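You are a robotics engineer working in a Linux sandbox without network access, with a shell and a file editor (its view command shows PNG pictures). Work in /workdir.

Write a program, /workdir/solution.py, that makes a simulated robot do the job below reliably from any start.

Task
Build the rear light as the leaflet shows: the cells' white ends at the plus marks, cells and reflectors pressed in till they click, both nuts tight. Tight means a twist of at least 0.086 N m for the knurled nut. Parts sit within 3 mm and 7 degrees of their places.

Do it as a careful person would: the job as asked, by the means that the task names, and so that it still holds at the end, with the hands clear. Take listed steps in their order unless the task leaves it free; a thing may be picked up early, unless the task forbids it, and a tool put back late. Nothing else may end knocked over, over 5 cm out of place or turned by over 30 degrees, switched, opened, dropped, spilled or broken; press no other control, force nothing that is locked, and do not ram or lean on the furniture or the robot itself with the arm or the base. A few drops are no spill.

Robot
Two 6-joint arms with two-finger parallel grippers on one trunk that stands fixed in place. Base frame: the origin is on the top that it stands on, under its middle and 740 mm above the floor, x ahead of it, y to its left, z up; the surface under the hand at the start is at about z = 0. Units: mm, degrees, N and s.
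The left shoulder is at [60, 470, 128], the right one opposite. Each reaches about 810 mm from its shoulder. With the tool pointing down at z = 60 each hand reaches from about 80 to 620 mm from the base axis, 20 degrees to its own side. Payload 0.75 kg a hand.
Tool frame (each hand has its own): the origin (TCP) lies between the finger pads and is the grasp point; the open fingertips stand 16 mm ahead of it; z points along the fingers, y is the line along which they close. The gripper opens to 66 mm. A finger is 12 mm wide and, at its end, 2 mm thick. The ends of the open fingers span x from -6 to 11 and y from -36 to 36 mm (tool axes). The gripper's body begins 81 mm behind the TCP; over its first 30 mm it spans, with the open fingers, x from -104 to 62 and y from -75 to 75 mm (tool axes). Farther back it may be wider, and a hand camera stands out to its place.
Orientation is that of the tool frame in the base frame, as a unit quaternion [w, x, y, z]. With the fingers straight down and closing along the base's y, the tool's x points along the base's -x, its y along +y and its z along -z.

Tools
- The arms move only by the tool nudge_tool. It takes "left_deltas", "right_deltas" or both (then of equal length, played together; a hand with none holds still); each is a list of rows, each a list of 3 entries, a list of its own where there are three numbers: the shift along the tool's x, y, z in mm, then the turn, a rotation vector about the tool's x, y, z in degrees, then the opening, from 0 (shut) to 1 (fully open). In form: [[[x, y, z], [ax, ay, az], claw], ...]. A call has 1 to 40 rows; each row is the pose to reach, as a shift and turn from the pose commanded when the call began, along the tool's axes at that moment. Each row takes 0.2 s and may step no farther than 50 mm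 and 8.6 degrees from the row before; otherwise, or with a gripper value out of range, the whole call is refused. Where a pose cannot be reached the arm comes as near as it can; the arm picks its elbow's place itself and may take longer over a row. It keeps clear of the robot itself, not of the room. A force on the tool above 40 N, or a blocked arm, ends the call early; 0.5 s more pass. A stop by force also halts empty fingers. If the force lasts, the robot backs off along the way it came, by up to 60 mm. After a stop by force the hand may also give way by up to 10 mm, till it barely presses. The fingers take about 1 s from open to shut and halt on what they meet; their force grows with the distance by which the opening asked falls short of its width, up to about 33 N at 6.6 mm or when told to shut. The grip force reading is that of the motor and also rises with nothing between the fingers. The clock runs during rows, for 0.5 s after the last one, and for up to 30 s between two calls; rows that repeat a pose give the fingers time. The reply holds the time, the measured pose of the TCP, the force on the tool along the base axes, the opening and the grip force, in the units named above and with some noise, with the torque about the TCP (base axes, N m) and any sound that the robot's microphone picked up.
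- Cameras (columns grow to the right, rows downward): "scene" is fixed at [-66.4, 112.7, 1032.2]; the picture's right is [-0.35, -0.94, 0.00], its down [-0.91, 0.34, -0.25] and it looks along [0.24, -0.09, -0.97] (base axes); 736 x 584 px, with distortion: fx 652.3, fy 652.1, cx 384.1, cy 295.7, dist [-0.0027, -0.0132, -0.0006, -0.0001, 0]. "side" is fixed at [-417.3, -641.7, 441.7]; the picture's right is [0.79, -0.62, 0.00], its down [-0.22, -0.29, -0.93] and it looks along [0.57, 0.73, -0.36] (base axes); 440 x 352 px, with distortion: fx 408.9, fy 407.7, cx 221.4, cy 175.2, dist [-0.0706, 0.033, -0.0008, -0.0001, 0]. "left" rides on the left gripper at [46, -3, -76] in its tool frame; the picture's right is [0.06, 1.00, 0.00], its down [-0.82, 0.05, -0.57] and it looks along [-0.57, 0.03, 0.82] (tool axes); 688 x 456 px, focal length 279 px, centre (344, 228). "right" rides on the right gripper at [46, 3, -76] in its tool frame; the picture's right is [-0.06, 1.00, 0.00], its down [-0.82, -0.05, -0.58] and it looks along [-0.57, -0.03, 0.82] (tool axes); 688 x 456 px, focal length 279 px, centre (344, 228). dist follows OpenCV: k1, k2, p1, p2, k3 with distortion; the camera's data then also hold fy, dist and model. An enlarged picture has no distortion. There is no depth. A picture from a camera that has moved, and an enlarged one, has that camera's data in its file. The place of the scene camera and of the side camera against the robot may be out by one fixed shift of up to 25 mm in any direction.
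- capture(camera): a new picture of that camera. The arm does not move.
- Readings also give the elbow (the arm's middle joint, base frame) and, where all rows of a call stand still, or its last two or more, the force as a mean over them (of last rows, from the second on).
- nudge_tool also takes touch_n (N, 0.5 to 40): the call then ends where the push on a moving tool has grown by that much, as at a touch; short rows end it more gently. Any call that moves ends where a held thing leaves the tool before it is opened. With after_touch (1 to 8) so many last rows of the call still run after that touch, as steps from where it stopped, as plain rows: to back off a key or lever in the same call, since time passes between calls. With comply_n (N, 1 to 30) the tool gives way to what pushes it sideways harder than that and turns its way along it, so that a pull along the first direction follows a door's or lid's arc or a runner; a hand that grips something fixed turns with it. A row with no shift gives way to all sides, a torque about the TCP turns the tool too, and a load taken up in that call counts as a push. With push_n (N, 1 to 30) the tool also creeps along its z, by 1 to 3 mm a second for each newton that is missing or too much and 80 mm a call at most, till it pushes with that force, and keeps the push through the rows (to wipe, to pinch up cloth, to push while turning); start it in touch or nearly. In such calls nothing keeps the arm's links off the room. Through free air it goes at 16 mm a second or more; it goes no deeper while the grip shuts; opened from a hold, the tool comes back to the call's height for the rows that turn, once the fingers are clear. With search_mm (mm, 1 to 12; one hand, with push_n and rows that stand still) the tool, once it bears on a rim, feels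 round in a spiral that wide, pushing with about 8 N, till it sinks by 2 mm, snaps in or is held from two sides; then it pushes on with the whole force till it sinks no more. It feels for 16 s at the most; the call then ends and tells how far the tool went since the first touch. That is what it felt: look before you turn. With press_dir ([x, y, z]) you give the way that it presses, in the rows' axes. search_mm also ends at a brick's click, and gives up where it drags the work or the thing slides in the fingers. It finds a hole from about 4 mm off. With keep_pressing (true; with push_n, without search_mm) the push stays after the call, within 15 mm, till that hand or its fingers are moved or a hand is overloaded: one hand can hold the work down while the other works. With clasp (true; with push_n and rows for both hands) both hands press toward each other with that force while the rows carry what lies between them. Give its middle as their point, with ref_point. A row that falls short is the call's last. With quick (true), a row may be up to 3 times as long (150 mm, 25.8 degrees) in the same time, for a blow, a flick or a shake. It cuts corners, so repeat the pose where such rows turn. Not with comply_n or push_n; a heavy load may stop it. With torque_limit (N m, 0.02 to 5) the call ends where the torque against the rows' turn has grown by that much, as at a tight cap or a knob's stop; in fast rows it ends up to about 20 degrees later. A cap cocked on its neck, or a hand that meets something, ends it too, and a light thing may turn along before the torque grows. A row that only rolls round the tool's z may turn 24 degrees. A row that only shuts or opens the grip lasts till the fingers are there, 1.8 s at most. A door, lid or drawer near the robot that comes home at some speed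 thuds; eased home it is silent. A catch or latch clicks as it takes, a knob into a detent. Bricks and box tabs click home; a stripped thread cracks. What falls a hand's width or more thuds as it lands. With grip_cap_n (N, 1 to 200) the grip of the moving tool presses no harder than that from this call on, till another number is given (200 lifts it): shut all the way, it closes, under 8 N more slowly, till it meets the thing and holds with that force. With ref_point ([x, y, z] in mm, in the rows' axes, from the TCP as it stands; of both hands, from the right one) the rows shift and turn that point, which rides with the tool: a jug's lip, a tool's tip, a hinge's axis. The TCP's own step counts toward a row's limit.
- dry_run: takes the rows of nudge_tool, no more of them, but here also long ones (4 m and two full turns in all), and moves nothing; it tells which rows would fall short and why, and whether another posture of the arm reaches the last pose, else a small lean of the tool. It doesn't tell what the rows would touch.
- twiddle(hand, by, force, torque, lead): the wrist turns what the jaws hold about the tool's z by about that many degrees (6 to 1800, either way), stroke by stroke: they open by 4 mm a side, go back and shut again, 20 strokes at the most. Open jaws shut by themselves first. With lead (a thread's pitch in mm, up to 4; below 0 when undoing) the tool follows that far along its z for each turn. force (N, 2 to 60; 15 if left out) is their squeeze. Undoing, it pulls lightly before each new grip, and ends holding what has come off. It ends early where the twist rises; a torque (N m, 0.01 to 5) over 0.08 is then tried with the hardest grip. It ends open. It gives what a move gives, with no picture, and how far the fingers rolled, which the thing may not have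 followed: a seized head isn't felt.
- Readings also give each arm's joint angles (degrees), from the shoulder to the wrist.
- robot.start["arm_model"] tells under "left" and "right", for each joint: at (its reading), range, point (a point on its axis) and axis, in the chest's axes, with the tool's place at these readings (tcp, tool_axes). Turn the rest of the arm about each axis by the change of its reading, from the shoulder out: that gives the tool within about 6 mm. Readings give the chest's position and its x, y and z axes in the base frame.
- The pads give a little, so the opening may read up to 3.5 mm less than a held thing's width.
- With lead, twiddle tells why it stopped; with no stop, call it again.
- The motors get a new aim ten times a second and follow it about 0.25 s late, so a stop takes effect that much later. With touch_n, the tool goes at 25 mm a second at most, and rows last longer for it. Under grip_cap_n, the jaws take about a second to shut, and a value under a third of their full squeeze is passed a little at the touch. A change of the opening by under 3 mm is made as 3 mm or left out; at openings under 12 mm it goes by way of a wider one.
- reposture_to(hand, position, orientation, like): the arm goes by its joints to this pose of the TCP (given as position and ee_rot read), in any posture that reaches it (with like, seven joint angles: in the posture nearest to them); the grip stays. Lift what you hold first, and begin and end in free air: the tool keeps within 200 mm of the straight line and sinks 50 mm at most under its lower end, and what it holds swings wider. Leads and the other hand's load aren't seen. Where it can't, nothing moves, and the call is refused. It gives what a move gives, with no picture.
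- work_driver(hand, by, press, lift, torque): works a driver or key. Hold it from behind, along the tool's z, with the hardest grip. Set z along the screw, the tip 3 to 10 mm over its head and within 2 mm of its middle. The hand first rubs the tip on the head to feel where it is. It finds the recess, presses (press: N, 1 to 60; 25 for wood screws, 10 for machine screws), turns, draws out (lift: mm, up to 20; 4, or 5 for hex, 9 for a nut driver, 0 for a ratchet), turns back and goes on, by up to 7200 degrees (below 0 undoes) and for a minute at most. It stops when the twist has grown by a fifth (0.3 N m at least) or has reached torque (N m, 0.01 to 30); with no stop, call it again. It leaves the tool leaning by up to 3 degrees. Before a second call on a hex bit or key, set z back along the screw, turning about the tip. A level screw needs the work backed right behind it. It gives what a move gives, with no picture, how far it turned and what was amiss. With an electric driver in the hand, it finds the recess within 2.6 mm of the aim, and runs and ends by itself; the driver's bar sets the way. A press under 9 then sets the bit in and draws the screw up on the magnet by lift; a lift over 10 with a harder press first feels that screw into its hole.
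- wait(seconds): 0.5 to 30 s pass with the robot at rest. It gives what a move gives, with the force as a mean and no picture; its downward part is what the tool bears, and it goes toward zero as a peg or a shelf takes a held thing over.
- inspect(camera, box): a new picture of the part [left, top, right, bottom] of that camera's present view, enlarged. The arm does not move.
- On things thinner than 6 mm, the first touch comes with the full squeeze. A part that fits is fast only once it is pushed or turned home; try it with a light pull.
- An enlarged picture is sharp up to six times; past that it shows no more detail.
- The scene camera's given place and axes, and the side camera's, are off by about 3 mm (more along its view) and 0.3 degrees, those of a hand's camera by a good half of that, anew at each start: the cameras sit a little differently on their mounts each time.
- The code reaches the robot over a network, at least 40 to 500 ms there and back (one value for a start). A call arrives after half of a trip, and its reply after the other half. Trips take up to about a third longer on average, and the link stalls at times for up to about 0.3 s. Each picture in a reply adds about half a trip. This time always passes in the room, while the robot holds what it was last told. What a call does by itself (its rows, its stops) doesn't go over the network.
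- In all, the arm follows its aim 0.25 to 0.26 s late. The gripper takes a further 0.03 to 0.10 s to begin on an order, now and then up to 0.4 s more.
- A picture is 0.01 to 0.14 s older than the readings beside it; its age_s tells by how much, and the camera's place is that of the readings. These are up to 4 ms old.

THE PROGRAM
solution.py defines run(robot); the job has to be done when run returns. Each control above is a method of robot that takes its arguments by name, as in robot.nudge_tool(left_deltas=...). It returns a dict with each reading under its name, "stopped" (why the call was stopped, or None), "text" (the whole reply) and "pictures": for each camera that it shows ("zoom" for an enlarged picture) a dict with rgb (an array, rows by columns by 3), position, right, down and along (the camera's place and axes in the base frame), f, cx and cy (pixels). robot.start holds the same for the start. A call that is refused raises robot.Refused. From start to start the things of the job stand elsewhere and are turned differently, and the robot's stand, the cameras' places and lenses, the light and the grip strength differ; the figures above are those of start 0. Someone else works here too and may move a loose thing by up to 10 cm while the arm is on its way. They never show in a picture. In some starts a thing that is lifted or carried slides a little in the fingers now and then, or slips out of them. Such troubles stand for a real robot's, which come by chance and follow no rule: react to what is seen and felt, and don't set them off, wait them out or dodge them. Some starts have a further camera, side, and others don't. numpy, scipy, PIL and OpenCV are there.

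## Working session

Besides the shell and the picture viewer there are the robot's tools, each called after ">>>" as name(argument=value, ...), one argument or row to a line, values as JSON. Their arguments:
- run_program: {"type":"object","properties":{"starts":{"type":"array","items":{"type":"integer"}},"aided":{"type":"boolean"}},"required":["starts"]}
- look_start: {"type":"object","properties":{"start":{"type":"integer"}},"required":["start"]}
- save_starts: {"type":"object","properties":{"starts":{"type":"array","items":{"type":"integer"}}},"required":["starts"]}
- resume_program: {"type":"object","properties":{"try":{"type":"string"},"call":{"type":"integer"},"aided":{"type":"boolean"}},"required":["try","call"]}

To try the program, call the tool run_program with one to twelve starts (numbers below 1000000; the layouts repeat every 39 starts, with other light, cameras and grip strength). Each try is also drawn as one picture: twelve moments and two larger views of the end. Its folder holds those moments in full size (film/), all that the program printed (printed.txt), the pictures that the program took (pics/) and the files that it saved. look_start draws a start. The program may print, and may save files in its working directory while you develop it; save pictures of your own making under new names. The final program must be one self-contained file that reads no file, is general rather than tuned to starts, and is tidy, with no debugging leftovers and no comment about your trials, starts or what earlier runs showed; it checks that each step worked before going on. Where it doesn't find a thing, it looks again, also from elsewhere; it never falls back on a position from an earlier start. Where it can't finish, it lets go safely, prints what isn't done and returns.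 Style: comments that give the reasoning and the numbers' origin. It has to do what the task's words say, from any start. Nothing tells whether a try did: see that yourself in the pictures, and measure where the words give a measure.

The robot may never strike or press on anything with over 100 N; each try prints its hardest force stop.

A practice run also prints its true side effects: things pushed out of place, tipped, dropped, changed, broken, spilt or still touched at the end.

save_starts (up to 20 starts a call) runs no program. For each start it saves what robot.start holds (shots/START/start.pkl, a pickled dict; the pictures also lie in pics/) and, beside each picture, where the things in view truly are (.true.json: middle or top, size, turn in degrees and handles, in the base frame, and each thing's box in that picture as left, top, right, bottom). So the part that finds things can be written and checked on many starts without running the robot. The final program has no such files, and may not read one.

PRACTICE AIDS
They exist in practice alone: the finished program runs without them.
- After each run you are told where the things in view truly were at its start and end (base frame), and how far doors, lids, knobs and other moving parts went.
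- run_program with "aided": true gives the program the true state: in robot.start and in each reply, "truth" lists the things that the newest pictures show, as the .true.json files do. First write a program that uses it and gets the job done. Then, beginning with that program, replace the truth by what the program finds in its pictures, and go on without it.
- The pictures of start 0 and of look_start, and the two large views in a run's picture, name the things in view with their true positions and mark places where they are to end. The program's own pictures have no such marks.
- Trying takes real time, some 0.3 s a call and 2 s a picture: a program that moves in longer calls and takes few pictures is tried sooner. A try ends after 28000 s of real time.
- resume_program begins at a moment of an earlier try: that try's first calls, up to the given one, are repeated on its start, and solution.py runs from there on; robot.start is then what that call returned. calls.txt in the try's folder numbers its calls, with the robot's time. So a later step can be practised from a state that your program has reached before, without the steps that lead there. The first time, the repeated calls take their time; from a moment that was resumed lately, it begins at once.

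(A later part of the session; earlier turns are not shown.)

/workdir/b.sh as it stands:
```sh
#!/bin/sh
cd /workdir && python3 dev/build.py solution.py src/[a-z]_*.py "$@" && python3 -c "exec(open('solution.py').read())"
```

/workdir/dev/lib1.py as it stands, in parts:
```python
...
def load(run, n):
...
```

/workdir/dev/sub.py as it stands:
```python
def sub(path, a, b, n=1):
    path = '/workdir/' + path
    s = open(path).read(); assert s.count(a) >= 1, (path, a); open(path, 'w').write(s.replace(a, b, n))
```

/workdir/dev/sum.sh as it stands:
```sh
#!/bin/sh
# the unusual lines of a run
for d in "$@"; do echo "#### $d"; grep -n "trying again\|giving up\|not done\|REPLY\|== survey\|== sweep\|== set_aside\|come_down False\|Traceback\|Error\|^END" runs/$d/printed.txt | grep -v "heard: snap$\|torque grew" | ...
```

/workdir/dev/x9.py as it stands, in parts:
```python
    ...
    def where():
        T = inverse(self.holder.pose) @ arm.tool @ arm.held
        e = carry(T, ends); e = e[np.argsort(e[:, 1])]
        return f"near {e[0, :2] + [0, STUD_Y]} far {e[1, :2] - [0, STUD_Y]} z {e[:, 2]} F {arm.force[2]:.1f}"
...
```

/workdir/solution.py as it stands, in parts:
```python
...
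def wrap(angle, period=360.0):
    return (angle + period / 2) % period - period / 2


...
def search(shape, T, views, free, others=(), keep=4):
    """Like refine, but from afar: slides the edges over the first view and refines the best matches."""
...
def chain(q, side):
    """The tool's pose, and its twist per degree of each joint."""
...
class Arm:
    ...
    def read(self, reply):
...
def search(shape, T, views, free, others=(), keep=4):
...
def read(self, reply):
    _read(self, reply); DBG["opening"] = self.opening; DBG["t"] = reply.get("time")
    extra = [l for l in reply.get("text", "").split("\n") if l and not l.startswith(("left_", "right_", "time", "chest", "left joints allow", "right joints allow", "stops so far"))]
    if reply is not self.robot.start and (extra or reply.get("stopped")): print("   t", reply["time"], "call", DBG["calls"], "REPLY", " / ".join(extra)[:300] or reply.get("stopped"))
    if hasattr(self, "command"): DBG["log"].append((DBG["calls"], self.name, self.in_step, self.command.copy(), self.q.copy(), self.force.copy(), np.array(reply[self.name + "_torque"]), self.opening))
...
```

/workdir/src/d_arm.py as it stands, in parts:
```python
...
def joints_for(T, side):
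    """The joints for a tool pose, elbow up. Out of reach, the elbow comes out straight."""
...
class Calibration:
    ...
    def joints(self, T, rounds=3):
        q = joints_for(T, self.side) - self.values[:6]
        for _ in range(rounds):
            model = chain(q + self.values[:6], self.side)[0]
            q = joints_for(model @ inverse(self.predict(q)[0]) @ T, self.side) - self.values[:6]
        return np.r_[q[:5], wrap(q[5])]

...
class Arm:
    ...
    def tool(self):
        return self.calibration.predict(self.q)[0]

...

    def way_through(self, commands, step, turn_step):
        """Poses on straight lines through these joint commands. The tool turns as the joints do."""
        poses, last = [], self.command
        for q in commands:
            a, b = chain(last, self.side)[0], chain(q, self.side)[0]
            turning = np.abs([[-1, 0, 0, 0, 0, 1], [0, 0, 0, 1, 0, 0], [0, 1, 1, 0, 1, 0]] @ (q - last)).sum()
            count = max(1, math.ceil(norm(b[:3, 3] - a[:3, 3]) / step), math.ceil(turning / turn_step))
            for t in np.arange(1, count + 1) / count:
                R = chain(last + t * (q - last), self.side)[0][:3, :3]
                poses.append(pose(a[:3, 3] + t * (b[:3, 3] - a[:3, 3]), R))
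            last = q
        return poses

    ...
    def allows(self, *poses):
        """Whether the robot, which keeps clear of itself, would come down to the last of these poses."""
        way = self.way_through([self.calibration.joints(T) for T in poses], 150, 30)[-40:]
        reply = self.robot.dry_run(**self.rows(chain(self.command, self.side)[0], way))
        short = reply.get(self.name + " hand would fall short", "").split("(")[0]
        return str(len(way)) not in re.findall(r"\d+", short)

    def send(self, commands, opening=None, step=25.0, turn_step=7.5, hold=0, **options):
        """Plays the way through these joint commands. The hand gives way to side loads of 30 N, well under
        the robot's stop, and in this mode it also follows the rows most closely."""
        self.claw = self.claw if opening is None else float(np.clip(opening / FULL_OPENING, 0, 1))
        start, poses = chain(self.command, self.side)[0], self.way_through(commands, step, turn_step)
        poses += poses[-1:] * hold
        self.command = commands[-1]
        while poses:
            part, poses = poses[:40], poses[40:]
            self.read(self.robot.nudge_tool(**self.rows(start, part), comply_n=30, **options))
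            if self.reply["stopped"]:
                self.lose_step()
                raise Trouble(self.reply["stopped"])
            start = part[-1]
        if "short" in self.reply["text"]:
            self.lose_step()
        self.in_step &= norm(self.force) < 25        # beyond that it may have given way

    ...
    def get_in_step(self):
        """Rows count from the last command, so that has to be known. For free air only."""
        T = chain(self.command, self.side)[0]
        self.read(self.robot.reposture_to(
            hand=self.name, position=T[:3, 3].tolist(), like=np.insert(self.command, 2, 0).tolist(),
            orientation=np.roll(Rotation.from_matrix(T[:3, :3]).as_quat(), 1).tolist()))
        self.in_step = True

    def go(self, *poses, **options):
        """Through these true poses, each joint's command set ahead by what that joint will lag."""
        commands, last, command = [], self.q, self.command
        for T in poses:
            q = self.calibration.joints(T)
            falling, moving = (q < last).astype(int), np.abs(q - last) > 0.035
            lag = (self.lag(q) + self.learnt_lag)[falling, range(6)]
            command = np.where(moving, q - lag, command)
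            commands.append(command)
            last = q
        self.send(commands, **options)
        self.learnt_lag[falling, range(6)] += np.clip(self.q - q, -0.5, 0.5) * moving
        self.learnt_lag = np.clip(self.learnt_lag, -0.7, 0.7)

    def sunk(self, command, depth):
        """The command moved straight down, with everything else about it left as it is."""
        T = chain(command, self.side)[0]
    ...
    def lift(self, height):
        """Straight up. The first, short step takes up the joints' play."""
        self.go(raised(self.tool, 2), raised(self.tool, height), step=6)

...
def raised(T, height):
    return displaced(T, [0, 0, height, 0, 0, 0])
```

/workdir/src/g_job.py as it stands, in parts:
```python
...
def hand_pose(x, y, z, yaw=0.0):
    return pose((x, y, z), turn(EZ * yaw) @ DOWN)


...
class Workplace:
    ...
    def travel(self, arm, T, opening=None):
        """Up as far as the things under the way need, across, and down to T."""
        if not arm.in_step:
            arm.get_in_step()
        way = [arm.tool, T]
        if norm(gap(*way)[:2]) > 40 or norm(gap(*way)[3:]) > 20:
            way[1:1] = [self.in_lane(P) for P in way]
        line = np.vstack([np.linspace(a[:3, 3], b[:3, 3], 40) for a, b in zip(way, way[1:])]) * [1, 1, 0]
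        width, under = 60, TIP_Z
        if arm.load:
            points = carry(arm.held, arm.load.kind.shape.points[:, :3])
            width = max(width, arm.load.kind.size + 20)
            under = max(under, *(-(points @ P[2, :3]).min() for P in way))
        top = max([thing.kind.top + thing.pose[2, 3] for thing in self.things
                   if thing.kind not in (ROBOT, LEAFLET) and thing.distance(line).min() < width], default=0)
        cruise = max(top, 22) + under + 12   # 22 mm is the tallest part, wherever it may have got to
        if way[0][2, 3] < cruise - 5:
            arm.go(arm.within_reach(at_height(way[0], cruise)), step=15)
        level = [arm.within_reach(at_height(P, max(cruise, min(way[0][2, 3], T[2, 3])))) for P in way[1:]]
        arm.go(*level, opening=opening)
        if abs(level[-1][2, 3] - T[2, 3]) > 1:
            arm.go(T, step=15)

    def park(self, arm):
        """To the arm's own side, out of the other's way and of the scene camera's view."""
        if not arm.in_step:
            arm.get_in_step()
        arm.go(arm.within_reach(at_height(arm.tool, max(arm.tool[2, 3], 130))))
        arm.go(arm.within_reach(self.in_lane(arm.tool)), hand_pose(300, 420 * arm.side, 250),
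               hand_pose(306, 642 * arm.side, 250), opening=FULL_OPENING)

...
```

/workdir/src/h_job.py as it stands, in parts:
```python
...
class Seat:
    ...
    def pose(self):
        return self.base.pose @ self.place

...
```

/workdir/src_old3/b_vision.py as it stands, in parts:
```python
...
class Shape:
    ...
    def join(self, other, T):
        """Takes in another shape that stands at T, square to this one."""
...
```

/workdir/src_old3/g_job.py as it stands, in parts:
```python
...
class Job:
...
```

```bash
cd /workdir && dev/sum.sh 035_start55 035_start47 035_start76; for d in runs/035_*; do echo "$d come_down calls: $(grep come_down $d/printed.txt | awk '{s+=$4;n++} END {if (n) printf "%d in %d", s, n}')"; grep "^   seat\|turned" $d/printed.txt | cut -c1-150; done; grep -n -B22 -A22 "passed its limit" runs/035_start55/printed.txt | cut -c1-160 | head -70
```

```text
#### 035_start55
1:== survey  | call 6 t 14.0 real 8
284:   t 886.9 call 513 REPLY stopped in row 5 (right hand): the force on the tool passed its limit at 41 N (the readings are from after the stop); the commanded pose is now the measured one
285:stopped in row 5 (right hand): the force on the tool passed its limit at 41 N (the readings are from after the stop); the commanded pose is now the measured one; trying again
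355:END calls 618 real 819
#### 035_start47
1:== survey  | call 6 t 13.3 real 7
358:END calls 739 real 945
#### 035_start76
1:== survey  | call 6 t 13.4 real 7
71:   come_down False calls 17 miss [0.35 2.47 0.41]
80:   come_down False calls 20 miss [0.56 3.43 0.2 ]
146:the cover does not go in; trying again
355:END calls 681 real 865
runs/035_start47 come_down calls: 233 in 30
   seat [ 0.62 -0.41 29.98 -0.35  0.25 -0.11] offset [ 0.74 -0.02  0.45] ([260.0, 9.0, 37.0], -90.0, 0)
   seat [ -0.04  -0.3   38.53  -0.42   0.27 -15.11] offset [ 0.61 -0.05  0.07] ([260.0, 10.0, 44.0], 172.0, 0)
   seat [ -0.08 -38.42  44.44  -0.14  11.92  -0.06] offset [0.43 5.14 0.17] ([260.0, -28.0, 44.0], -90.0, 14)
   seat [  0.44  37.81  43.62   0.15 -11.9    0.01] offset [0.48 4.32 0.15] ([260.0, 48.0, 44.0], -90.0, 8)
   seat [  -0.67   -0.21   37.55    0.17   -0.12 -179.95] offset [ 0.7  -0.35  0.22] ([259.0, 9.0, 49.0], 90.0, 0)
   seat [  0.45 -61.13  60.67   0.38   0.03  -0.  ] offset [0.47 3.67 0.39] ([260.0, -51.0, 67.0], 89.0, 0)
   turned inf
   seat [  0.11 -60.75  59.9    0.2    0.68   0.  ] offset [0.27 2.9  0.71] ([260.0, -51.0, 65.0], -18.0, 0)
   turned 998.8
   seat [ -0.08 -60.91  57.74  -0.42   0.08   0.  ] offset [0.12 0.74 0.43] ([260.0, -51.0, 63.0], 90.0, 0)
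   turned 12.400000000000006
   seat [  0.09 -61.21  57.04  -0.14   0.84   0.02] offset [0.23 0.04 0.85] ([260.0, -51.0, 63.0], 89.0, 0)
   seat [ 0.66 61.58 60.64  0.24  0.45 60.  ] offset [0.88 3.64 0.51] ([260.0, 71.0, 67.0], 50.0, 0)
   turned inf
   seat [-0.19 60.96 59.39  0.24  0.2  60.01] offset [0.19 2.39 0.31] ([260.0, 71.0, 65.0], -66.0, 0)
   turned 966.6
   seat [-0.55 61.06 58.32  0.03 -0.31 60.01] offset [0.55 1.32 0.31] ([260.0, 71.0, 63.0], 55.0, 0)
   turned 6.699999999999989
   seat [-0.27 61.24 57.41  0.81 -0.15 60.02] offset [0.36 0.41 0.83] ([260.0, 71.0, 63.0], 54.0, 0)
   seat [  -0.24  -32.21   57.42    0.      0.16 -179.47] offset [1.28 0.78 0.57] ([260.0, -23.0, 63.0], 91.0, 0)
   seat [  -0.46   31.84   58.12    0.18    1.04 -179.86] offset [0.53 1.54 1.12] ([260.0, 42.0, 63.0], 90.0, 0)
runs/035_start55 come_down calls: 125 in 27
   seat [-0.27  0.51 30.21  0.01 -0.37  0.07] offset [0.58 0.21 0.38] ([310.0, -40.0, 37.0], -90.0, 0)
   seat [ 0.22  1.02 38.72 -0.04 -0.14  0.06] offset [ 0.75 -0.09  0.23] ([310.0, -39.0, 44.0], 126.0, 0)
   seat [ -0.2  -38.09  41.78   0.03  15.79  -0.02] offset [0.22 2.48 0.03] ([310.0, -78.0, 42.0], -90.0, 16)
   seat [ -0.02  37.85  38.98   0.47 -11.89   0.09] offset [ 0.15 -0.32  0.47] ([310.0, -2.0, 39.0], -90.0, 8)
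   seat [ -0.4   -0.01  37.35   0.02  -0.17 179.83] offset [ 0.4  -0.55  0.24] ([310.0, -40.0, 49.0], -90.0, 0)
   seat [  0.21 -60.92  61.85   0.21  -0.21  -0.  ] offset [0.23 4.85 0.3 ] ([310.0, -101.0, 67.0], 103.0, 0)
   turned inf
   seat [  0.22 -60.82  60.03   0.46   0.32  -0.  ] offset [0.28 3.03 0.56] ([310.0, -101.0, 65.0], -9.0, 0)
   turned 960.3
   seat [ -0.34 -60.99  57.56   0.29  -0.3    0.  ] offset [0.34 0.56 0.42] ([310.0, -101.0, 63.0], 121.0, 0)
   turned 10.099999999999994
   seat [ -0.09 -61.32  57.27  -0.05   0.42   0.  ] offset [0.33 0.27 0.43] ([310.0, -101.0, 63.0], 121.0, 0)
   seat [  0.26  60.24  60.07  -0.61  -0.79 -60.  ] offset [0.8  3.07 1.  ] ([310.0, 21.0, 67.0], -3.0, 0)
   turned inf
   seat [  0.11  60.88  59.08  -0.48  -0.08 -60.  ] offset [0.17 2.08 0.49] ([310.0, 21.0, 65.0], -114.0, 0)
   turned 984.2
   seat [ -0.19  61.05  57.3   -0.84  -0.23 -60.01] offset [0.2  0.3  0.87] ([310.0, 21.0, 63.0], 0.0, 0)
   turned 16.0
   seat [ -0.07  60.83  57.02   0.08  -0.56 -60.  ] offset [0.19 0.02 0.56] ([310.0, 21.0, 63.0], -12.0, 0)
   seat [ -0.28 -32.46  57.51   0.08   0.02 179.69] offset [0.8  0.83 0.25] ([310.0, -73.0, 63.0], -90.0, 0)
   seat [ -0.24  33.1   57.13  -0.13  -0.02 179.95] offset [0.38 0.56 0.2 ] ([310.0, -8.0, 63.0], -90.0, 0)
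runs/035_start76 come_down calls: 165 in 28
   seat [-0.37  0.33 29.66 -0.16  0.22 -0.01] offset [ 0.49 -0.34  0.28] ([310.0, 10.0, 37.0], -90.0, 0)
   seat [-0.42  0.79 38.75 -0.17  0.07 -0.01] offset [0.43 0.49 0.15] ([309.0, 11.0, 44.0], 107.0, 0)
   seat [  0.5   38.17  39.1    0.07 -11.91   0.12] offset [ 0.53 -0.2   0.13] ([310.0, 48.0, 39.0], -90.0, 12)
   seat [  0.87 -38.07  43.52   0.21  11.92  -0.08] offset [0.87 4.22 0.21] ([311.0, -28.0, 43.0], -90.0, 11)
   seat [  -0.12    0.29   37.82    0.45    0.07 -179.98] offset [ 0.31 -0.08  0.46] ([310.0, 10.0, 49.0], -90.0, 0)
   seat [  0.29 -60.71  61.71   0.12   0.14  -0.  ] offset [0.41 4.71 0.19] ([310.0, -51.0, 67.0], 14.0, 0)
   turned inf
   seat [  0.38 -61.16  59.7   -0.27   0.03  -0.  ] offset [0.42 2.7  0.28] ([310.0, -51.0, 65.0], -106.0, 0)
   turned 974.2
   seat [ -0.21 -60.92  57.55  -0.34  -0.35  -0.  ] offset [0.22 0.55 0.48] ([310.0, -51.0, 63.0], 15.0, 0)
   turned 3.9000000000000057
   seat [  0.08 -61.51  57.42  -0.24   1.01  -0.  ] offset [0.52 0.42 1.04] ([310.0, -51.0, 63.0], 13.0, 0)
   seat [ 0.03 61.91 60.58  0.87  0.11 30.  ] offset [0.91 3.58 0.88] ([310.0, 71.0, 67.0], -39.0, 0)
   turned inf
   seat [ 0.04 60.78 59.31  0.52 -0.2  30.  ] offset [0.22 2.31 0.56] ([310.0, 71.0, 65.0], -150.0, 0)
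   turned 992.8
   seat [-0.18 61.02 58.29 -0.06 -0.08 30.  ] offset [0.18 1.29 0.1 ] ([310.0, 71.0, 63.0], -57.0, 0)
   turned 2.4000000000000057
   seat [-0.09 60.95 57.82  0.43 -0.19 30.  ] offset [0.1  0.82 0.47] ([310.0, 71.0, 63.0], -57.0, 0)
   seat [   0.22  -32.03   57.53   -0.      0.22 -179.22] offset [0.72 0.75 0.86] ([310.0, -23.0, 63.0], -89.0, 0)
   seat [ 0.19 32.24 57.62  0.37 -0.27  0.04] offset [1.   0.8  0.34] ([310.0, 43.0, 63.0], 90.0, 0)
262-      stroke 1 roll 149.8 open 16.3 [ 0.46 59.2  58.78] Mz 0.07 [-1.5 -3.6 -0.5]
263-      stroke 2 roll 149.6 open 16.1 [ 0.68 58.03 58.2 ] Mz 0.05 [4.3 9.8 1.5]
264-   t 857.2 call 490 REPLY stopped in row 22 (right hand): the torque grew by the amount asked; the commanded pose is now the measured one
265-      stroke 3 roll -65.8 open 16.3 [-1.52 62.85 58.15] Mz -0.15 [1.8 4.5 2.5]
266-   turned 984.2
267-== inspect_seat knurled nut[308.   9.] | call 492 t 860.2 real 687
268-   [77] sight_holder holder share 0.91 n 91 strain 0.7 moved [-0.01  0.09  0.28 -0.03 -0.01 -0.04]
269-   [78] check_place nut share 0.99 n 93 strain 1.7 moved [ 0.18 -0.91  1.79  0.12 -0.29 -0.21]
270-   seat [ -0.19  61.05  57.3   -0.84  -0.23 -60.01] offset [0.2  0.3  0.87] ([310.0, 21.0, 63.0], 0.0, 0)
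271-== screw knurled nut[308.   9.] | call 496 t 862.4 real 691
272-   come_down True calls 3 miss [0.81 0.8  0.36]
273-      lower d 6.0 push 0: tips [-0.6  59.42 66.1 ] tilt [ 0.18 -0.19] yaw -147.8 F [1.1 4.3 5. ] open 28.1
274-      lower d 3.8 push 0: tips [-0.78 59.39 62.09] tilt [ 0.2  -0.18] yaw -147.8 F [2.1 2.8 5.1] open 28.1
275-   t 879.2 call 506 REPLY stopped in row 8 (right hand): the torque grew by the amount asked; the commanded pose is now the measured one
276-      stroke 0 roll -134.0 open 16.1 [-1.07 60.42 61.  ] Mz -0.07 [0.7 2.1 0.5]
277-   turned 16.0
278-== inspect_seat knurled nut[308.   9.] | call 508 t 882.3 real 706
279-   [79] sight_holder holder share 0.97 n 100 strain 0.6 moved [ 0.09 -0.22  0.06  0.01  0.   -0.04]
280-   [80] check_place nut share 1.00 n 94 strain 0.7 moved [ 0.12 -0.14  0.02 -0.77 -0.48 -0.35]
281-   seat [ -0.07  60.83  57.02   0.08  -0.56 -60.  ] offset [0.19 0.02 0.56] ([310.0, 21.0, 63.0], -12.0, 0)
282-== step  | call 512 t 884.1 real 709
283-== take reflector[ 327. -443.] | call 512 t 884.1 real 709
284:   t 886.9 call 513 REPLY stopped in row 5 (right hand): the force on the tool passed its limit at 41 N (the readings are from after the stop); the commande
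285:stopped in row 5 (right hand): the force on the tool passed its limit at 41 N (the readings are from after the stop); the commanded pose is now the measured
286-== recover  | call 513 t 886.9 real 710
287-== step  | call 516 t 890.8 real 713
288-== take reflector[ 327. -443.] | call 516 t 890.8 real 713
289-   [81] measure reflector share 0.80 n 80 strain 0.4 moved [ 0.9   0.29  0.39  0.    0.09 -0.07]
290-   [82] measure reflector share 1.00 n 88 strain 0.7 moved [ 0.1   0.01  0.79  0.15 -0.02  0.07]
291-   come_down True calls 2 miss [0.65 0.32 0.36]
292-      lower d 6.0 push 0: tips [  20.96 -390.32    7.76] tilt [-0.06  0.42] yaw -2.0 F [2.7 0.3 5.4] open 54.1
293-      lower d 3.6 push 0: tips [  21.08 -389.64    3.51] tilt [-0.04  0.4 ] yaw -2.2 F [1.6 0.  5.9] open 54.1
294-   [83] check_hand reflector share 0.98 n 60 strain 0.6 moved [ 0.11  0.07 -0.29  1.21 -0.17  0.39]
295-   held right [ 1.95  0.12 18.78] lean 1 open 43.0
296-== put_in right reflector[308. -85.] | call 530 t 911.2 real 727
297-   [84] check_hand reflector share 0.97 n 59 strain 0.1 moved [-0.03  0.04 -0.06 -0.2   0.07 -0.  ]
298-   [85] sight_holder holder share 0.94 n 74 strain 0.9 moved [ 0.25  0.16 -0.06  0.   -0.05  0.03]
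299-   come_down True calls 5 miss [ 0.42 -0.13  0.33]
300-   [86] check_hand reflector share 0.92 n 57 strain 0.5 moved [-0.12 -0.01  0.46 -0.72 -0.2   0.  ]
301-   [87] check_cover cover share 0.89 n 152 strain 1.1 moved [-0.5   0.07 -0.36 -0.    0.02 -0.02]
302-      lower d 4.6 push 0: part [  0.27 -32.13  57.81] tilt [-0.24 -1.04] yaw 179.4 F [1.3 2.5 9.9] open 43.0
303-      lower d 0.0 push 3: part [  0.32 -32.08  57.59] tilt [-0.29 -1.12] yaw 179.4 F [ 5.7  9.3 11.6] open 43.0
304-      lower d 0.0 push 6: part [  0.11 -32.5   57.59] tilt [-0.21 -1.04] yaw 179.6 F [-2.5 -3.4 10.9] open 43.0
305-== make_fast reflector[309. -86.] | call 548 t 932.4 real 748
306-== inspect_seat reflector[309. -86.] | call 548 t 932.4 real 748
307-   [88] sight_holder holder share 0.94 n 82 strain 0.7 moved [-0.   -0.05 -0.14  0.01 -0.06  0.02]
```

```bash
cd /workdir && python3 - <<'EOF'
import pickle, numpy as np
exec(open('/workdir/solution.py').read().split('# ---------------- development only')[0])
np.set_printoptions(linewidth=220, suppress=True, precision=1)
log = pickle.load(open('runs/035_start55/log.pkl', 'rb'))
for call, name, ins, cmd, q, F, M, op in log:
    if 504 <= call <= 519:
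        print(call, ins, 'tcp', chain(q, -1)[0][:3, 3], 'cmd', chain(cmd, -1)[0][:3, 3], 'q', q, 'cmd', cmd, 'F', F, 'M', M, op)
EOF
sed -n 505,520p runs/035_start55/calls.txt; ls runs/035_start55/film; grep -n "seat \[" runs/035_start55/printed.txt | tail -3;  grep "seat \[" runs/033_start55/printed.txt | tail -10 | cut -c60-
```

```text
504 False tcp [309.2  24.5  73.7] cmd [309.8  27.   86.6] q [  64.6   44.    51.6   -3.7   83.4 -146.4] cmd [  64.6   42.7   51.6   -3.5   83.1 -146.5] F [-1.1 -2.1 -2.3] M [ 0.1 -0.2  0. ] 28.1
505 False tcp [308.3  25.2  73.8] cmd [309.8  27.   86.6] q [  64.6   44.    51.7   -3.6   83.3 -146.4] cmd [  64.6   42.7   51.6   -3.5   83.1 -146.5] F [-0.8 -1.8 -0.2] M [ 0.1 -0.1  0. ] 16.1
506 False tcp [308.2  25.3  73.7] cmd [309.8  27.   86.6] q [  64.6   44.    51.7   -3.5   83.3 -134. ] cmd [ 64.6  42.7  51.6  -3.5  83.1 150. ] F [0.7 2.1 0.5] M [-0.3 -0.  -0.1] 16.1
507 False tcp [308.   25.4  73.7] cmd [309.5  28.   88.1] q [  64.7   44.    51.7   -3.5   83.3 -134.5] cmd [  64.6   42.8   51.2   -3.5   83.3 -134. ] F [1.4 4.4 1.6] M [-0.2 -0.  -0.1] 28.3
508 False tcp [307.9  25.5  98.1] cmd [309.6  28.1 127.5] q [  64.7   43.7   47.5   -3.5   87.8 -134.7] cmd [  64.6   41.3   46.3   -3.5   88.3 -134. ] F [-0.2  0.9 -6.9] M [ 0.3 -0.1 -0. ] 28.3
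509 False tcp [308.   26.1 102.5] cmd [309.6  28.1 127.5] q [  64.7   43.5   47.    -3.5   88.2 -134.3] cmd [  64.6   41.3   46.3   -3.5   88.3 -134. ] F [ 7.9 15.5 -1.1] M [-0.1  0.2 -0. ] 28.3
510 True tcp [308.   25.   94.9] cmd [308.7  26.3  98.6] q [  64.6   43.7   48.1   -3.5   87.3 -134.6] cmd [  64.6   43.3   48.    -3.5   87.  -134.7] F [1.7 2.5 5. ] M [-0.3  0.2 -0. ] 66.0
513 True tcp [298.2  -0.5  78.7] cmd [ 332.4 -433.8  102.8] q [  64.1   36.6   64.    -2.8   78.2 -118.4] cmd [ 10.1 -12.2 128.3  -3.9  61.1  13.4] F [ -8.4 -14.4  -1.4] M [ 0.2 -0.1  0. ] 66.0
514 False tcp [300.1   0.1  79.5] cmd [299.6   2.2  91.9] q [  64.    36.7   63.6   -2.8   78.2 -118.5] cmd [  64.1   35.5   63.5   -2.8   78.2 -118.4] F [ -8.7 -15.1  -2.6] M [ 0.3 -0.  -0.1] 66.0
515 False tcp [300.2   0.   79.5] cmd [299.6   2.2  91.9] q [  64.    36.7   63.6   -2.8   78.2 -118.5] cmd [  64.1   35.5   63.5   -2.8   78.2 -118.4] F [ -6.7 -14.1  -1.1] M [ 0.3 -0.   0. ] 66.0
516 False tcp [302.1   2.4 107.3] cmd [300.5   3.8 136.8] q [  64.    36.7   58.4   -2.9   83.7 -118.5] cmd [  64.1   33.5   58.2   -2.8   83.7 -118.5] F [ 0.2  1.4 -7.1] M [ 0.3 -0.1 -0. ] 66.0
517 False tcp [301.5   2.2 115. ] cmd [300.5   3.8 136.8] q [  64.    35.8   58.3   -2.9   83.9 -118.5] cmd [  64.1   33.5   58.2   -2.8   83.7 -118.5] F [ 5.4 11.9 -2.6] M [ 0.2 -0.   0. ] 66.0
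518 True tcp [ 331.8 -434.1   99.8] cmd [ 332.5 -433.7  104.8] q [ 10.  -11.5 128.3  -3.8  61.3  13.2] cmd [ 10.1 -12.6 128.3  -3.9  61.1  13.5] F [ 9.3  2.2 -0.8] M [-0.1 -0.   0. ] 66.0
519 True tcp [ 330.8 -432.3   82.1] cmd [ 331.3 -430.5   82.2] q [ 10.   -9.6 130.1  -3.4  57.8  13.2] cmd [ 10.3  -9.6 130.1  -3.2  57.7  13.5] F [ 2.2 -0.6  5.6] M [-0.2  0.3  0. ] 66.0
505 875.1 s nudge_tool
506 879.2 s nudge_tool
507 880.2 s nudge_tool
508 882.3 s nudge_tool
509 883.1 s reposture_to
510 884.1 s nudge_tool
511 884.2 s capture
512 884.6 s inspect
513 886.9 s nudge_tool
514 887.7 s nudge_tool
515 888.5 s nudge_tool
516 890.8 s nudge_tool
517 891.8 s reposture_to
518 898.2 s nudge_tool
519 899.2 s nudge_tool
520 899.3 s capture
00_0s.png
01_50s.png
02_85s.png
03_125s.png
04_177s.png
05_256s.png
06_328s.png
07_450s.png
08_629s.png
09_782s.png
10_913s.png
11_1024s.png
281:   seat [ -0.07  60.83  57.02   0.08  -0.56 -60.  ] offset [0.19 0.02 0.56] ([310.0, 21.0, 63.0], -12.0, 0)
309:   seat [ -0.28 -32.46  57.51   0.08   0.02 179.69] offset [0.8  0.83 0.25] ([310.0, -73.0, 63.0], -90.0, 0)
343:   seat [ -0.24  33.1   57.13  -0.13  -0.02 179.95] offset [0.38 0.56 0.2 ] ([310.0, -8.0, 63.0], -90.0, 0)
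[0.36 5.1  0.34] ([310.0, -101.0, 67.0], 119.0, 0)
[0.42 2.5  0.41] ([310.0, -101.0, 65.0], 7.0, 0)
[0.18 0.79 0.69] ([310.0, -101.0, 63.0], 119.0, 0)
[0.13 0.06 0.53] ([310.0, -101.0, 63.0], 119.0, 0)
[0.56 3.97 0.57] ([310.0, 21.0, 67.0], 13.0, 0)
[0.4  2.29 0.3 ] ([310.0, 21.0, 65.0], -99.0, 0)
[0.33 0.78 0.18] ([310.0, 21.0, 63.0], 17.0, 0)
[0.28 0.11 0.7 ] ([310.0, 21.0, 63.0], 15.0, 0)
[0.79 1.5  0.93] ([310.0, -73.0, 63.0], -90.0, 0)
[0.41 0.8  0.49] ([311.0, -8.0, 63.0], -91.0, 0)
```

```bash
cd /workdir && sed -n 60,100p runs/035_start76/printed.txt | cut -c1-160;  sed -n 128,160p runs/035_start76/printed.txt | cut -c1-160; grep "come_down" runs/035_start47/printed.txt | cut -c1-70 | awk '$4>9'
```

```text
      lower d 0.0 push 3: part [ 0.19  0.37 38.23] tilt [-0.4   0.33] yaw 0.2 F [ 3.1 -6.5  9.2] open 23.1
      lower d 0.0 push 6: part [ 0.23  0.37 38.21] tilt [-0.5   0.34] yaw 0.1 F [ 1.5 -3.4 13.3] open 23.1
== make_fast mirror cup[303.   8.] | call 124 t 225.7 real 193
== inspect_seat mirror cup[303.   8.] | call 124 t 225.7 real 193
   [27] sight_holder holder share 0.96 n 333 strain 1.1 moved [-0.08 -0.34  0.3  -0.01  0.03 -0.  ]
   [28] check_place cup share 1.00 n 126 strain 0.8 moved [ 0.5   0.39 -0.55 -0.01  0.11  0.08]
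   seat [-0.42  0.79 38.75 -0.17  0.07 -0.01] offset [0.43 0.49 0.15] ([309.0, 11.0, 44.0], 107.0, 0)
== step  | call 129 t 229.1 real 197
== take cell[473. 240.] | call 129 t 229.1 real 199
   [29] measure cell share 0.94 n 101 strain 0.7 moved [ 0.08  1.21  1.41 -0.36 -0.77  1.05]
   [30] measure cell share 1.00 n 107 strain 0.2 moved [ 0.24  0.2  -0.31  0.38 -0.06  0.15]
   come_down False calls 17 miss [0.35 2.47 0.41]
      lower d 6.0 push 0: tips [173.52 230.91  13.35] tilt [-0.28  0.06] yaw -22.3 F [0.8 0.2 4.2] open 24.2
      lower d 6.0 push 0: tips [174.2  230.88   7.26] tilt [-0.37  0.1 ] yaw -22.3 F [ 0.4 -1.   4. ] open 24.2
      lower d 4.3 push 0: tips [173.31 231.06   2.64] tilt [-0.29  0.07] yaw -22.3 F [ 1.  -0.2  4.7] open 24.2
   [31] check_hand cell share 0.99 n 74 strain 0.6 moved [ 0.18  0.22 -0.29 -0.17 -0.15  0.15]
   held left [ 1.94  0.18 10.97] lean 0 open 12.7
== put_in left cell[303.  46.] | call 158 t 270.9 real 222
   [32] check_hand cell share 1.00 n 75 strain 0.2 moved [ 0.01  0.06 -0.16  0.37 -0.02  0.01]
   [33] sight_holder holder share 0.97 n 184 strain 0.8 moved [-0.23  0.32 -0.   -0.01 -0.02 -0.02]
   come_down False calls 20 miss [0.56 3.43 0.2 ]
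   [34] check_hand cell share 1.00 n 76 strain 0.1 moved [-0.01  0.01 -0.04  0.15  0.01 -0.02]
      lower d 6.0 push 0: part [-0.12 37.93 50.24] tilt [  0.19 -11.79] yaw 0.3 F [-0.1 -1.4  4.2] open 12.7
      lower d 6.0 push 0: part [ 0.07 38.3  45.54] tilt [  0.24 -11.89] yaw 0.3 F [-0.1 -0.4  4.9] open 12.7
      lower d 6.0 push 0: part [ 0.58 38.11 44.03] tilt [  0.06 -11.77] yaw 0.3 F [0.7 0.6 9.4] open 12.7
      lower d 0.0 push 3: part [ 0.68 38.08 43.63] tilt [  0.17 -11.69] yaw 0.3 F [ 1.2 -2.4  8.6] open 12.7
      lower d 0.0 push 6: part [ 0.69 38.14 41.52] tilt [  0.56 -11.49] yaw 0.4 F [ 0.8 -1.5  9.3] open 12.7
   t 312.9 call 190 REPLY heard: snap
      lower d 3.7 push 6: part [ 0.6  38.31 39.09] tilt [  0.57 -11.5 ] yaw 0.3 F [ 1.8 -3.  15. ] open 12.7
== make_fast cell[303.  46.] | call 193 t 317.4 real 255
== inspect_seat cell[303.  46.] | call 193 t 317.4 real 255
   [35] sight_holder holder share 0.97 n 252 strain 0.4 moved [-0.02 -0.15 -0.02  0.01 -0.02  0.02]
   [36] check_place cell share 1.00 n 94 strain 0.6 moved [ 0.09  0.3   0.49  0.07  0.06 -0.08]
   seat [  0.5   38.17  39.1    0.07 -11.91   0.12] offset [ 0.53 -0.2   0.13] ([310.0, 48.0, 39.0], -90.0, 12)
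== step  | call 198 t 320.9 real 260
== take cell[429. 179.] | call 198 t 320.9 real 260
   [37] measure cell share 0.97 n 104 strain 0.2 moved [ 0.17 -0.27 -0.02 -0.63  0.05 -0.13]
   [38] measure cell share 1.00 n 107 strain 0.2 moved [ 0.09  0.39 -0.5   0.35  0.08 -0.08]
   come_down True calls 7 miss [0.72 0.65 0.38]
      lower d 6.0 push 0: tips [126.52 172.09  12.01] tilt [0.17 0.13] yaw 54.8 F [ 0.4 -1.   5.1] open 24.4
      lower d 6.0 push 0: tips [125.77 172.79   5.43] tilt [0.26 0.05] yaw 54.8 F [0.1 0.5 3.7] open 24.4
   [45] measure cover share 0.87 n 159 strain 0.3 moved [-0.09 -0.24 -0.06 -0.11 -0.1  -0.01]
   [46] measure cover share 0.89 n 162 strain 0.3 moved [ 0.04  0.08  0.18 -0.08 -0.07 -0.04]
   come_down True calls 11 miss [ 0.46 -0.99  0.2 ]
      lower d 6.0 push 0: tips [  30.44 -257.32   16.44] tilt [ 0.08 -0.08] yaw -35.7 F [1.5 0.5 5.1] open 66.0
      lower d 6.0 push 0: tips [  30.53 -257.2    10.67] tilt [ 0.14 -0.03] yaw -35.6 F [1.3 1.1 5.1] open 66.0
      lower d 6.0 push 0: tips [  30.84 -256.8     5.03] tilt [ 0.19 -0.08] yaw -35.6 F [1.5 0.8 4.4] open 66.0
      lower d 2.0 push 0: tips [  30.92 -256.76    2.82] tilt [ 0.19 -0.08] yaw -35.5 F [2.1 1.1 4.6] open 66.0
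   [47] check_hand cover share 0.83 n 142 strain 0.2 moved [-0.04  0.06  0.14  0.11 -0.02  0.06]
   held right [ 1.23 -0.05 18.53] lean 1 open 56.9
== put_in right cover[303.   8.] | call 274 t 444.6 real 338
   [48] check_hand cover share 0.82 n 140 strain 1.1 moved [ 0.28  0.04  1.18 -0.5  -0.34  0.09]
   [49] sight_holder holder share 0.00 n 0 strain 0.0 moved [0. 0. 0. 0. 0. 0.]
   come_down True calls 22 miss [0.25 0.12 0.31]
   [50] check_hand cover share 0.85 n 146 strain 1.1 moved [-0.28 -0.01 -1.22  0.51  0.24 -0.21]
      lower d 6.0 push 0: part [-0.58 -0.81 45.5 ] tilt [0.26 0.65] yaw -179.7 F [-0.7 -3.   5.6] open 56.9
      lower d 6.0 push 0: part [-0.23 -0.2  42.91] tilt [-0.    0.41] yaw -179.8 F [ 5.1  9.3 13.8] open 56.9
      lower d 0.0 push 3: part [-0.24 -0.21 42.94] tilt [-0.01  0.4 ] yaw -179.8 F [-0.4 -0.5 11. ] open 56.9
      lower d 0.0 push 6: part [-0.23 -0.22 42.82] tilt [0.06 0.53] yaw -179.8 F [ -5.2 -10.4   9. ] open 56.9
the cover does not go in; trying again
== recover  | call 306 t 489.7 real 374
== step  | call 309 t 495.2 real 378
== put_in right cover[303.   8.] | call 309 t 495.2 real 378
   [51] check_hand cover share 0.82 n 140 strain 0.9 moved [ 0.03 -0.33 -0.34  3.68 -0.22 -0.11]
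   [52] sight_holder holder share 0.00 n 0 strain 0.0 moved [0. 0. 0. 0. 0. 0.]
   come_down True calls 9 miss [0.28 1.4  0.13]
   [53] check_hand cover share 0.81 n 138 strain 0.2 moved [-0.07  0.04  0.03  0.03 -0.06  0.02]
      lower d 6.0 push 0: part [ 0.11  0.28 47.99] tilt [-0.13  0.11] yaw 179.9 F [1.2 0.9 4.7] open 56.9
      lower d 6.0 push 0: part [ 0.17  0.6  44.52] tilt [-0.21  0.01] yaw 179.7 F [2.  3.8 8.3] open 56.9
      lower d 6.0 push 0: part [ 0.34  0.88 39.72] tilt [-0.24 -0.01] yaw 179.9 F [0.8 1.9 7.2] open 56.9
      lower d 3.3 push 0: part [ 0.49  1.03 38.44] tilt [-0.38 -0.07] yaw -179.9 F [2.2 1.7 6.4] open 56.9
      lower d 0.0 push 3: part [ 0.58  1.03 37.65] tilt [-0.41 -0.12] yaw -179.9 F [-0.9 -1.5  6.9] open 56.9
      lower d 0.0 push 6: part [ 0.59  1.05 37.64] tilt [-0.44 -0.17] yaw -179.9 F [ 6.7 10.8 15. ] open 56.9
== make_fast cover[303.   8.] | call 333 t 522.2 real 399
   come_down True calls 23 miss [0.56 0.74 0.16]
   come_down True calls 21 miss [0.34 1.73 0.05]
   come_down True calls 13 miss [0.16 0.49 0.13]
   come_down True calls 18 miss [0.45 0.82 0.64]
   come_down True calls 19 miss [ 0.98 -0.27  0.28]
   come_down True calls 19 miss [0.35 0.81 0.21]
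   come_down True calls 10 miss [ 0.21 -1.99  0.24]
   come_down True calls 14 miss [0.2  1.4  0.19]
```

```bash
cd /workdir && grep -n -B4 "come_down True calls \(1[3-9]\|2.\)" runs/035_start47/printed.txt | grep "==\|come_down" | cut -c1-120; python3 - <<'EOF'
import pickle, numpy as np, re
exec(open('/workdir/solution.py').read().split('# ---------------- development only')[0])
np.set_printoptions(linewidth=220, suppress=True, precision=2)
log = pickle.load(open('runs/035_start47/log.pkl', 'rb'))
L=open('runs/035_start47/printed.txt').read().split('\n')
starts=[]
for i,l in enumerate(L):
    if re.search(r'come_down True calls (2.)',l):
        j=max(k for k in range(i) if L[k].startswith('== put_in') or L[k].startswith('== take') or L[k].startswith('== screw') or L[k].startswith('== press'))
        starts.append(int(re.search(r'call (\d+)',L[j])[1]))
f = lambda v: ' '.join(f'{x:6.2f}' for x in v)
for a in starts[:2]:
    last=None
    for call, name, ins, cmd, q, F, M, op in log:
        if a+3 <= call <= a+30:
            side = 1 if name == 'left' else -1
            print(call, f(chain(q, side)[0][:3,3]), '| mv', f(q-last if last is not None else q*0), '| dq', f(wrap(q-cmd)))
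            last=q
    print(q)
EOF
```

```text
20-== put_in left diode board[261.  -3.] | call 44 t 81.6 real 84
23:   come_down True calls 23 miss [0.56 0.74 0.16]
44-== put_in left mirror cup[262.  -3.] | call 107 t 173.3 real 170
47:   come_down True calls 21 miss [0.34 1.73 0.05]
70-== put_in left cell[261. -41.] | call 162 t 253.3 real 234
73:   come_down True calls 13 miss [0.16 0.49 0.13]
75:   come_down True calls 18 miss [0.45 0.82 0.64]
86-== press_home cell[261. -41.] | call 212 t 320.0 real 284
87:   come_down True calls 2 miss [0.58 0.55 0.22]
104-== put_in left cell[261.  35.] | call 240 t 361.4 real 310
107:   come_down True calls 19 miss [ 0.98 -0.27  0.28]
109:   come_down True calls 19 miss [0.35 0.81 0.21]
164-== step  | call 372 t 560.3 real 445
165-== take knurled nut[179. -97.] | call 372 t 560.3 real 448
168:   come_down True calls 2 miss [0.34 0.47 0.31]
267-== screw knurled nut[261.  58.] | call 570 t 946.1 real 716
268:   come_down True calls 2 miss [0.19 0.51 0.22]
301-== put_in right reflector[261. -36.] | call 638 t 1090.7 real 826
304:   come_down True calls 14 miss [0.2  1.4  0.19]
348-== press_home reflector[261.  30.] | call 724 t 1205.8 real 922
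349:   come_down True calls 2 miss [0.08 0.47 0.44]
47 259.60  12.36  76.57 | mv   0.00   0.00   0.00   0.00   0.00   0.00 | dq   0.09   0.35   0.08   0.06   0.15  -0.24
50 258.71  13.86  73.67 | mv   0.72  -0.29   1.01  -1.79  -0.89   1.50 | dq  -0.12   0.57   0.21   0.04   0.12   0.14
51 259.01  12.87  73.49 | mv   0.01   0.06  -0.07   0.00  -0.21  -0.10 | dq   0.20   2.24  -0.04   0.04   0.36   0.04
52 259.31  13.05  70.09 | mv  -0.03  -0.02   0.71  -0.01  -0.98   0.00 | dq   0.28   0.50   0.13   0.03   0.09  -0.01
53 261.32  14.17  67.39 | mv  -0.27   0.32  -0.01   0.01  -0.02   0.00 | dq   0.09   0.58  -0.02   0.04   0.27  -0.14
54 261.52  13.67  65.68 | mv   0.00   0.16   0.07   0.00  -0.30   0.00 | dq   0.09   0.56  -0.25   0.04   0.45  -0.12
55 259.01  13.75  75.67 | mv   0.26  -0.93  -0.39  -0.02   1.12   0.20 | dq  -0.14   0.39   0.43   0.02  -0.14  -0.01
56 258.51  14.66  72.79 | mv   0.01   0.37  -0.07   0.00   0.29   0.00 | dq   0.17   0.41   0.72   0.03   0.22  -0.14
57 258.81  13.96  70.19 | mv   0.00   0.30  -0.00   0.00  -0.30   0.00 | dq   0.25   0.56   0.19   0.03   0.74  -0.06
58 261.83  11.79  69.40 | mv  -0.22   0.11  -0.02   0.03  -0.92   0.00 | dq   0.11   0.67  -0.36   0.06   0.79   0.01
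59 262.14  11.65  63.67 | mv  -0.02   0.25   0.71  -0.01  -1.17   0.00 | dq   0.10   0.55  -0.14   0.04   0.42   0.05
60 259.52  12.84  76.10 | mv   0.25  -0.94  -0.86  -0.12   2.10  -0.10 | dq  -0.11   0.46  -0.10  -0.08   0.39   0.04
61 259.32  12.95  73.47 | mv   0.01   0.22   0.14   0.01  -0.21   0.00 | dq   0.22   0.42  -0.05  -0.33   0.25   0.04
62 259.20  13.37  70.29 | mv  -0.04   0.25   0.20   0.08  -0.23   0.00 | dq   0.29   0.46  -0.11  -0.35   0.36   0.04
63 260.21  13.54  66.87 | mv  -0.11   0.26   0.22  -0.00  -0.47   0.00 | dq   0.25   0.59  -0.25  -0.35   0.47   0.04
64 260.21  14.18  64.89 | mv  -0.04   0.02   0.36   0.02  -0.35   0.00 | dq   0.22   0.46  -0.14  -0.33   0.52   0.06
65 258.19  12.67  75.28 | mv   0.13  -0.72  -0.81   0.38   1.20   0.00 | dq  -0.15   0.53   0.07   0.04   0.02   0.06
66 259.62  14.44  73.97 | mv  -0.16  -0.00   0.25  -0.19  -0.06  -0.20 | dq   0.15   0.30   0.33   0.25  -0.03  -0.14
67 260.12  14.75  70.08 | mv   0.01   0.21   0.40  -0.20  -0.61   0.20 | dq  -0.30   0.12   0.43   0.25  -0.14  -0.16
68 259.31  14.47  65.09 | mv   0.10   0.64  -0.11  -0.00  -0.02   0.00 | dq  -0.29   0.40   0.67   0.25   0.14  -0.16
69 258.80  14.26  64.49 | mv   0.07   0.08  -0.01  -0.01  -0.00   0.10 | dq  -0.23   0.43   0.58   0.23   0.26  -0.05
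70 260.91  12.48  77.20 | mv  -0.07  -0.77  -1.20  -0.19   1.19  -0.20 | dq   0.15   0.50   0.09   0.04   0.20  -0.06
71 260.21  13.15  73.99 | mv  -0.03   0.07   0.52   0.19  -0.47   0.20 | dq   0.12   0.50  -0.05  -0.36   0.26  -0.06
72 260.01  13.06  65.07 | mv   0.03   0.47   0.97   0.01  -1.51   0.00 | dq   0.16   0.42  -0.06  -0.37   0.27   0.02
74 260.11  13.17  58.78 | mv  -0.01   0.32   0.70  -0.00  -1.11   0.00 | dq   0.16   0.38   0.07  -0.39   0.09   0.07
[-34.25 -13.13 100.36   1.93  92.66 -28.  ]
110 267.11  12.99  81.29 | mv   0.00   0.00   0.00   0.00   0.00   0.00 | dq  -0.25   0.59  -0.35  -0.30   0.60   0.41
113 267.32  13.69  77.10 | mv  -0.60   0.02   1.12   1.50  -1.00  -1.80 | dq   0.01   0.55   0.35  -0.04  -0.07  -0.25
114 267.44  12.46  78.59 | mv   0.12   0.29  -0.84  -0.20   0.65   0.60 | dq  -0.30   0.64   0.48   0.12   0.21  -0.01
115 267.41  12.45  75.87 | mv   0.02   0.04   0.45  -0.02  -0.61   0.00 | dq  -0.33   0.61  -0.14   0.11   0.36   0.13
116 266.32  11.97  71.89 | mv   0.15   0.15   0.51   0.01  -0.72  -0.20 | dq  -0.18   0.55  -0.22  -0.34   0.43   0.28
117 266.23  12.36  68.98 | mv  -0.00   0.08   0.42  -0.00  -0.48  -0.20 | dq  -0.18   0.41  -0.16  -0.38   0.50   0.30
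118 267.92  13.97  76.79 | mv  -0.22  -0.48  -0.71  -0.21   1.28   0.20 | dq   0.08   0.60   0.30  -0.03  -0.03   0.02
119 265.92  12.86  76.88 | mv   0.19   0.08  -0.10   0.20   0.11   0.00 | dq  -0.24   0.56   0.59  -0.34   0.08  -0.14
120 267.62  12.43  76.57 | mv  -0.24   0.17  -0.18   0.28  -0.07   0.00 | dq   0.03   0.52  -0.08  -0.06   0.44  -0.14
121 267.43  12.73  71.38 | mv   0.05   0.22   0.61  -0.08  -0.80   0.00 | dq  -0.34   0.53  -0.12   0.27   0.55   0.18
122 267.82  12.78  68.27 | mv   0.04   0.19   0.23  -0.18  -0.45  -0.30 | dq  -0.30   0.52  -0.19   0.06   0.58   0.06
123 267.01  12.96  77.49 | mv   0.15  -0.57  -0.87  -0.32   1.41   0.40 | dq  -0.26   0.66   0.10   0.01   0.30   0.01
124 266.12  12.54  77.69 | mv   0.00   0.00   0.03   0.30   0.02   0.00 | dq   0.12   0.67   0.04  -0.35   0.51   0.01
125 267.19  12.17  74.98 | mv  -0.07   0.28   0.03  -0.01  -0.35   0.00 | dq   0.14   0.74  -0.29  -0.36   0.82   0.13
126 267.51  11.69  68.18 | mv  -0.02   0.31   0.80   0.13  -1.30  -0.40 | dq   0.13   0.50  -0.15  -0.31   0.50   0.13
127 268.72  13.26  77.87 | mv  -0.10  -0.62  -0.87  -0.40   1.54   0.60 | dq   0.02   0.84  -0.09   0.02   0.46   0.17
128 266.33  12.25  77.87 | mv   0.22   0.01   0.03   0.20   0.02  -0.20 | dq  -0.23   0.78  -0.17  -0.44   0.58   0.15
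129 267.01  11.76  76.48 | mv  -0.13   0.02   0.28   0.29  -0.53   0.00 | dq   0.12   0.57  -0.26  -0.27   0.61   0.26
130 267.62  12.86  70.68 | mv  -0.08   0.29   0.60  -0.09  -0.69  -0.40 | dq   0.05   0.49  -0.03   0.33   0.39   0.12
131 268.33  13.15  68.40 | mv  -0.00   0.15   0.14  -0.21  -0.29  -0.10 | dq   0.05   0.48  -0.14   0.10   0.47   0.16
132 266.71  12.58  77.10 | mv   0.08  -0.40  -0.94   0.20   1.47   0.50 | dq  -0.24   0.66   0.28  -0.13   0.01  -0.04
133 266.82  12.48  69.79 | mv   0.02   0.36   0.78   0.01  -1.19  -0.30 | dq  -0.21   0.45   0.19  -0.20   0.11   0.17
135 266.82  12.45  64.49 | mv  -0.02   0.52   0.16   0.08  -0.36  -0.40 | dq  -0.22   0.61  -0.21  -0.18   0.60   0.11
136 266.63  12.55  60.38 | mv   0.03   0.17   0.49   0.01  -0.69  -0.30 | dq  -0.19   0.52  -0.08  -0.22   0.49   0.05
137 266.62  12.58  60.28 | mv  -0.00  -0.01   0.04   0.01  -0.04   0.00 | dq  -0.20   0.51  -0.04  -0.21   0.44   0.05
[-34.25 -13.13 100.36   1.93  92.66 -28.  ]
```

```bash
cd /workdir && cp -r src src_old6 && cat > /tmp/e4.py <<'EOF'
exec(open('dev/sub.py').read())
sub('src/d_arm.py', '''    def way_through(self, commands, step, turn_step):
        """Poses on straight lines through these joint commands. The tool turns as the joints do."""
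        poses, last = [], self.command
        for q in commands:
''', '''    def way_through(self, joints, step, turn_step):
        """Poses on straight lines from the first of these joint angles through the others.
        The tool turns as the joints do."""
        poses = []
        for last, q in zip(joints, joints[1:]):
''')
sub('src/d_arm.py', '''                poses.append(pose(a[:3, 3] + t * (b[:3, 3] - a[:3, 3]), R))
            last = q
''', '''                poses.append(pose(a[:3, 3] + t * (b[:3, 3] - a[:3, 3]), R))
''')
sub('src/d_arm.py', "way = self.way_through([self.calibration.joints(T) for T in poses], 150, 30)[-40:]", "way = self.way_through([self.command, *map(self.calibration.joints, poses)], 150, 30)[-40:]")
sub('src/d_arm.py', '''        start, poses = chain(self.command, self.side)[0], self.way_through(commands, step, turn_step)
''', '''        start = chain(self.command, self.side)[0]
        poses = self.way_through([self.command, *commands], step, turn_step)
''')
s = open('src/d_arm.py').read()
a = s.index("    def go(self, *poses, **options):"); b = s.index("        self.send(commands, **options)")
s = s[:a] + '''    def go(self, *poses, **options):
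        """Through these true poses, each joint's command set ahead by what that joint will lag.

        A joint that turns back has its play taken up first. The shoulder's 2 degrees of it would
        let the hand dip by 20 mm.
        """
        commands, last, command = [], self.q, self.command
        for T in self.way_through([self.q, *map(self.calibration.joints, poses)], 70, 20):
            q = last + wrap(joints_for(T, self.side) - last)
            falling, moving = (q < last).astype(int), np.abs(q - last) > 0.035
            lag = (self.lag(q) + self.learnt_lag)[falling, range(6)]
            ready = np.where(moving, last - lag, command)
            commands += [ready] * int(np.abs(ready - command).max() > 0.7)
            command, last = np.where(moving, q - lag, command), np.where(moving, q, last)
            commands.append(command)
''' + s[b:]
open('src/d_arm.py', 'w').write(s)
sub('src/d_arm.py', '''        """Straight up. The first, short step takes up the joints' play."""
        self.go(raised(self.tool, 2), raised(self.tool, height), step=6)''', '''        self.go(raised(self.tool, height), step=6)''')
sub('src/g_job.py', "cruise = max(top, 22) + under + 12   # 22 mm", "cruise = max(top, 22) + under + 20   # 22 mm")
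EOF
python3 /tmp/e4.py; cat > dev/x10.py <<'EOF'
def run(robot):
    np.set_printoptions(linewidth=220, suppress=True, precision=1)
    job = Job(robot)
    arm = job.arms[1]; job.park(job.arms[0]); arm.get_in_step()
    send = arm.send
    def stepwise(commands, opening=None, step=25.0, turn_step=7.5, hold=0, **kw):
        zs = []
        for P in arm.way_through([arm.command, *commands], step, turn_step):
            send([arm.command + wrap(joints_for(P, arm.side) - arm.command)], step=50, turn_step=8.5); zs.append(arm.tool[2, 3])
        print("   z", np.array(zs))
    for a, b in (((308, 25, 100, 100), (330, -430, 100, 0)), ((330, -300, 100, 0), (308, 25, 100, 100)), ((200, -200, 100, 0), (420, -60, 100, -30)), ((420, -60, 100, -30), (200, -100, 100, 0))):
        arm.go(raised(hand_pose(*a), 30)); arm.go(hand_pose(*a)); print("from", arm.tool[:3, 3])
        arm.send = stepwise; arm.go(hand_pose(*b)); arm.send = send
        print("to", arm.tool[:3, 3])
        arm.lift(25); print("lifted", arm.tool[:3, 3])
EOF
./b.sh dev/x10.py
```

```text
(no output)
```

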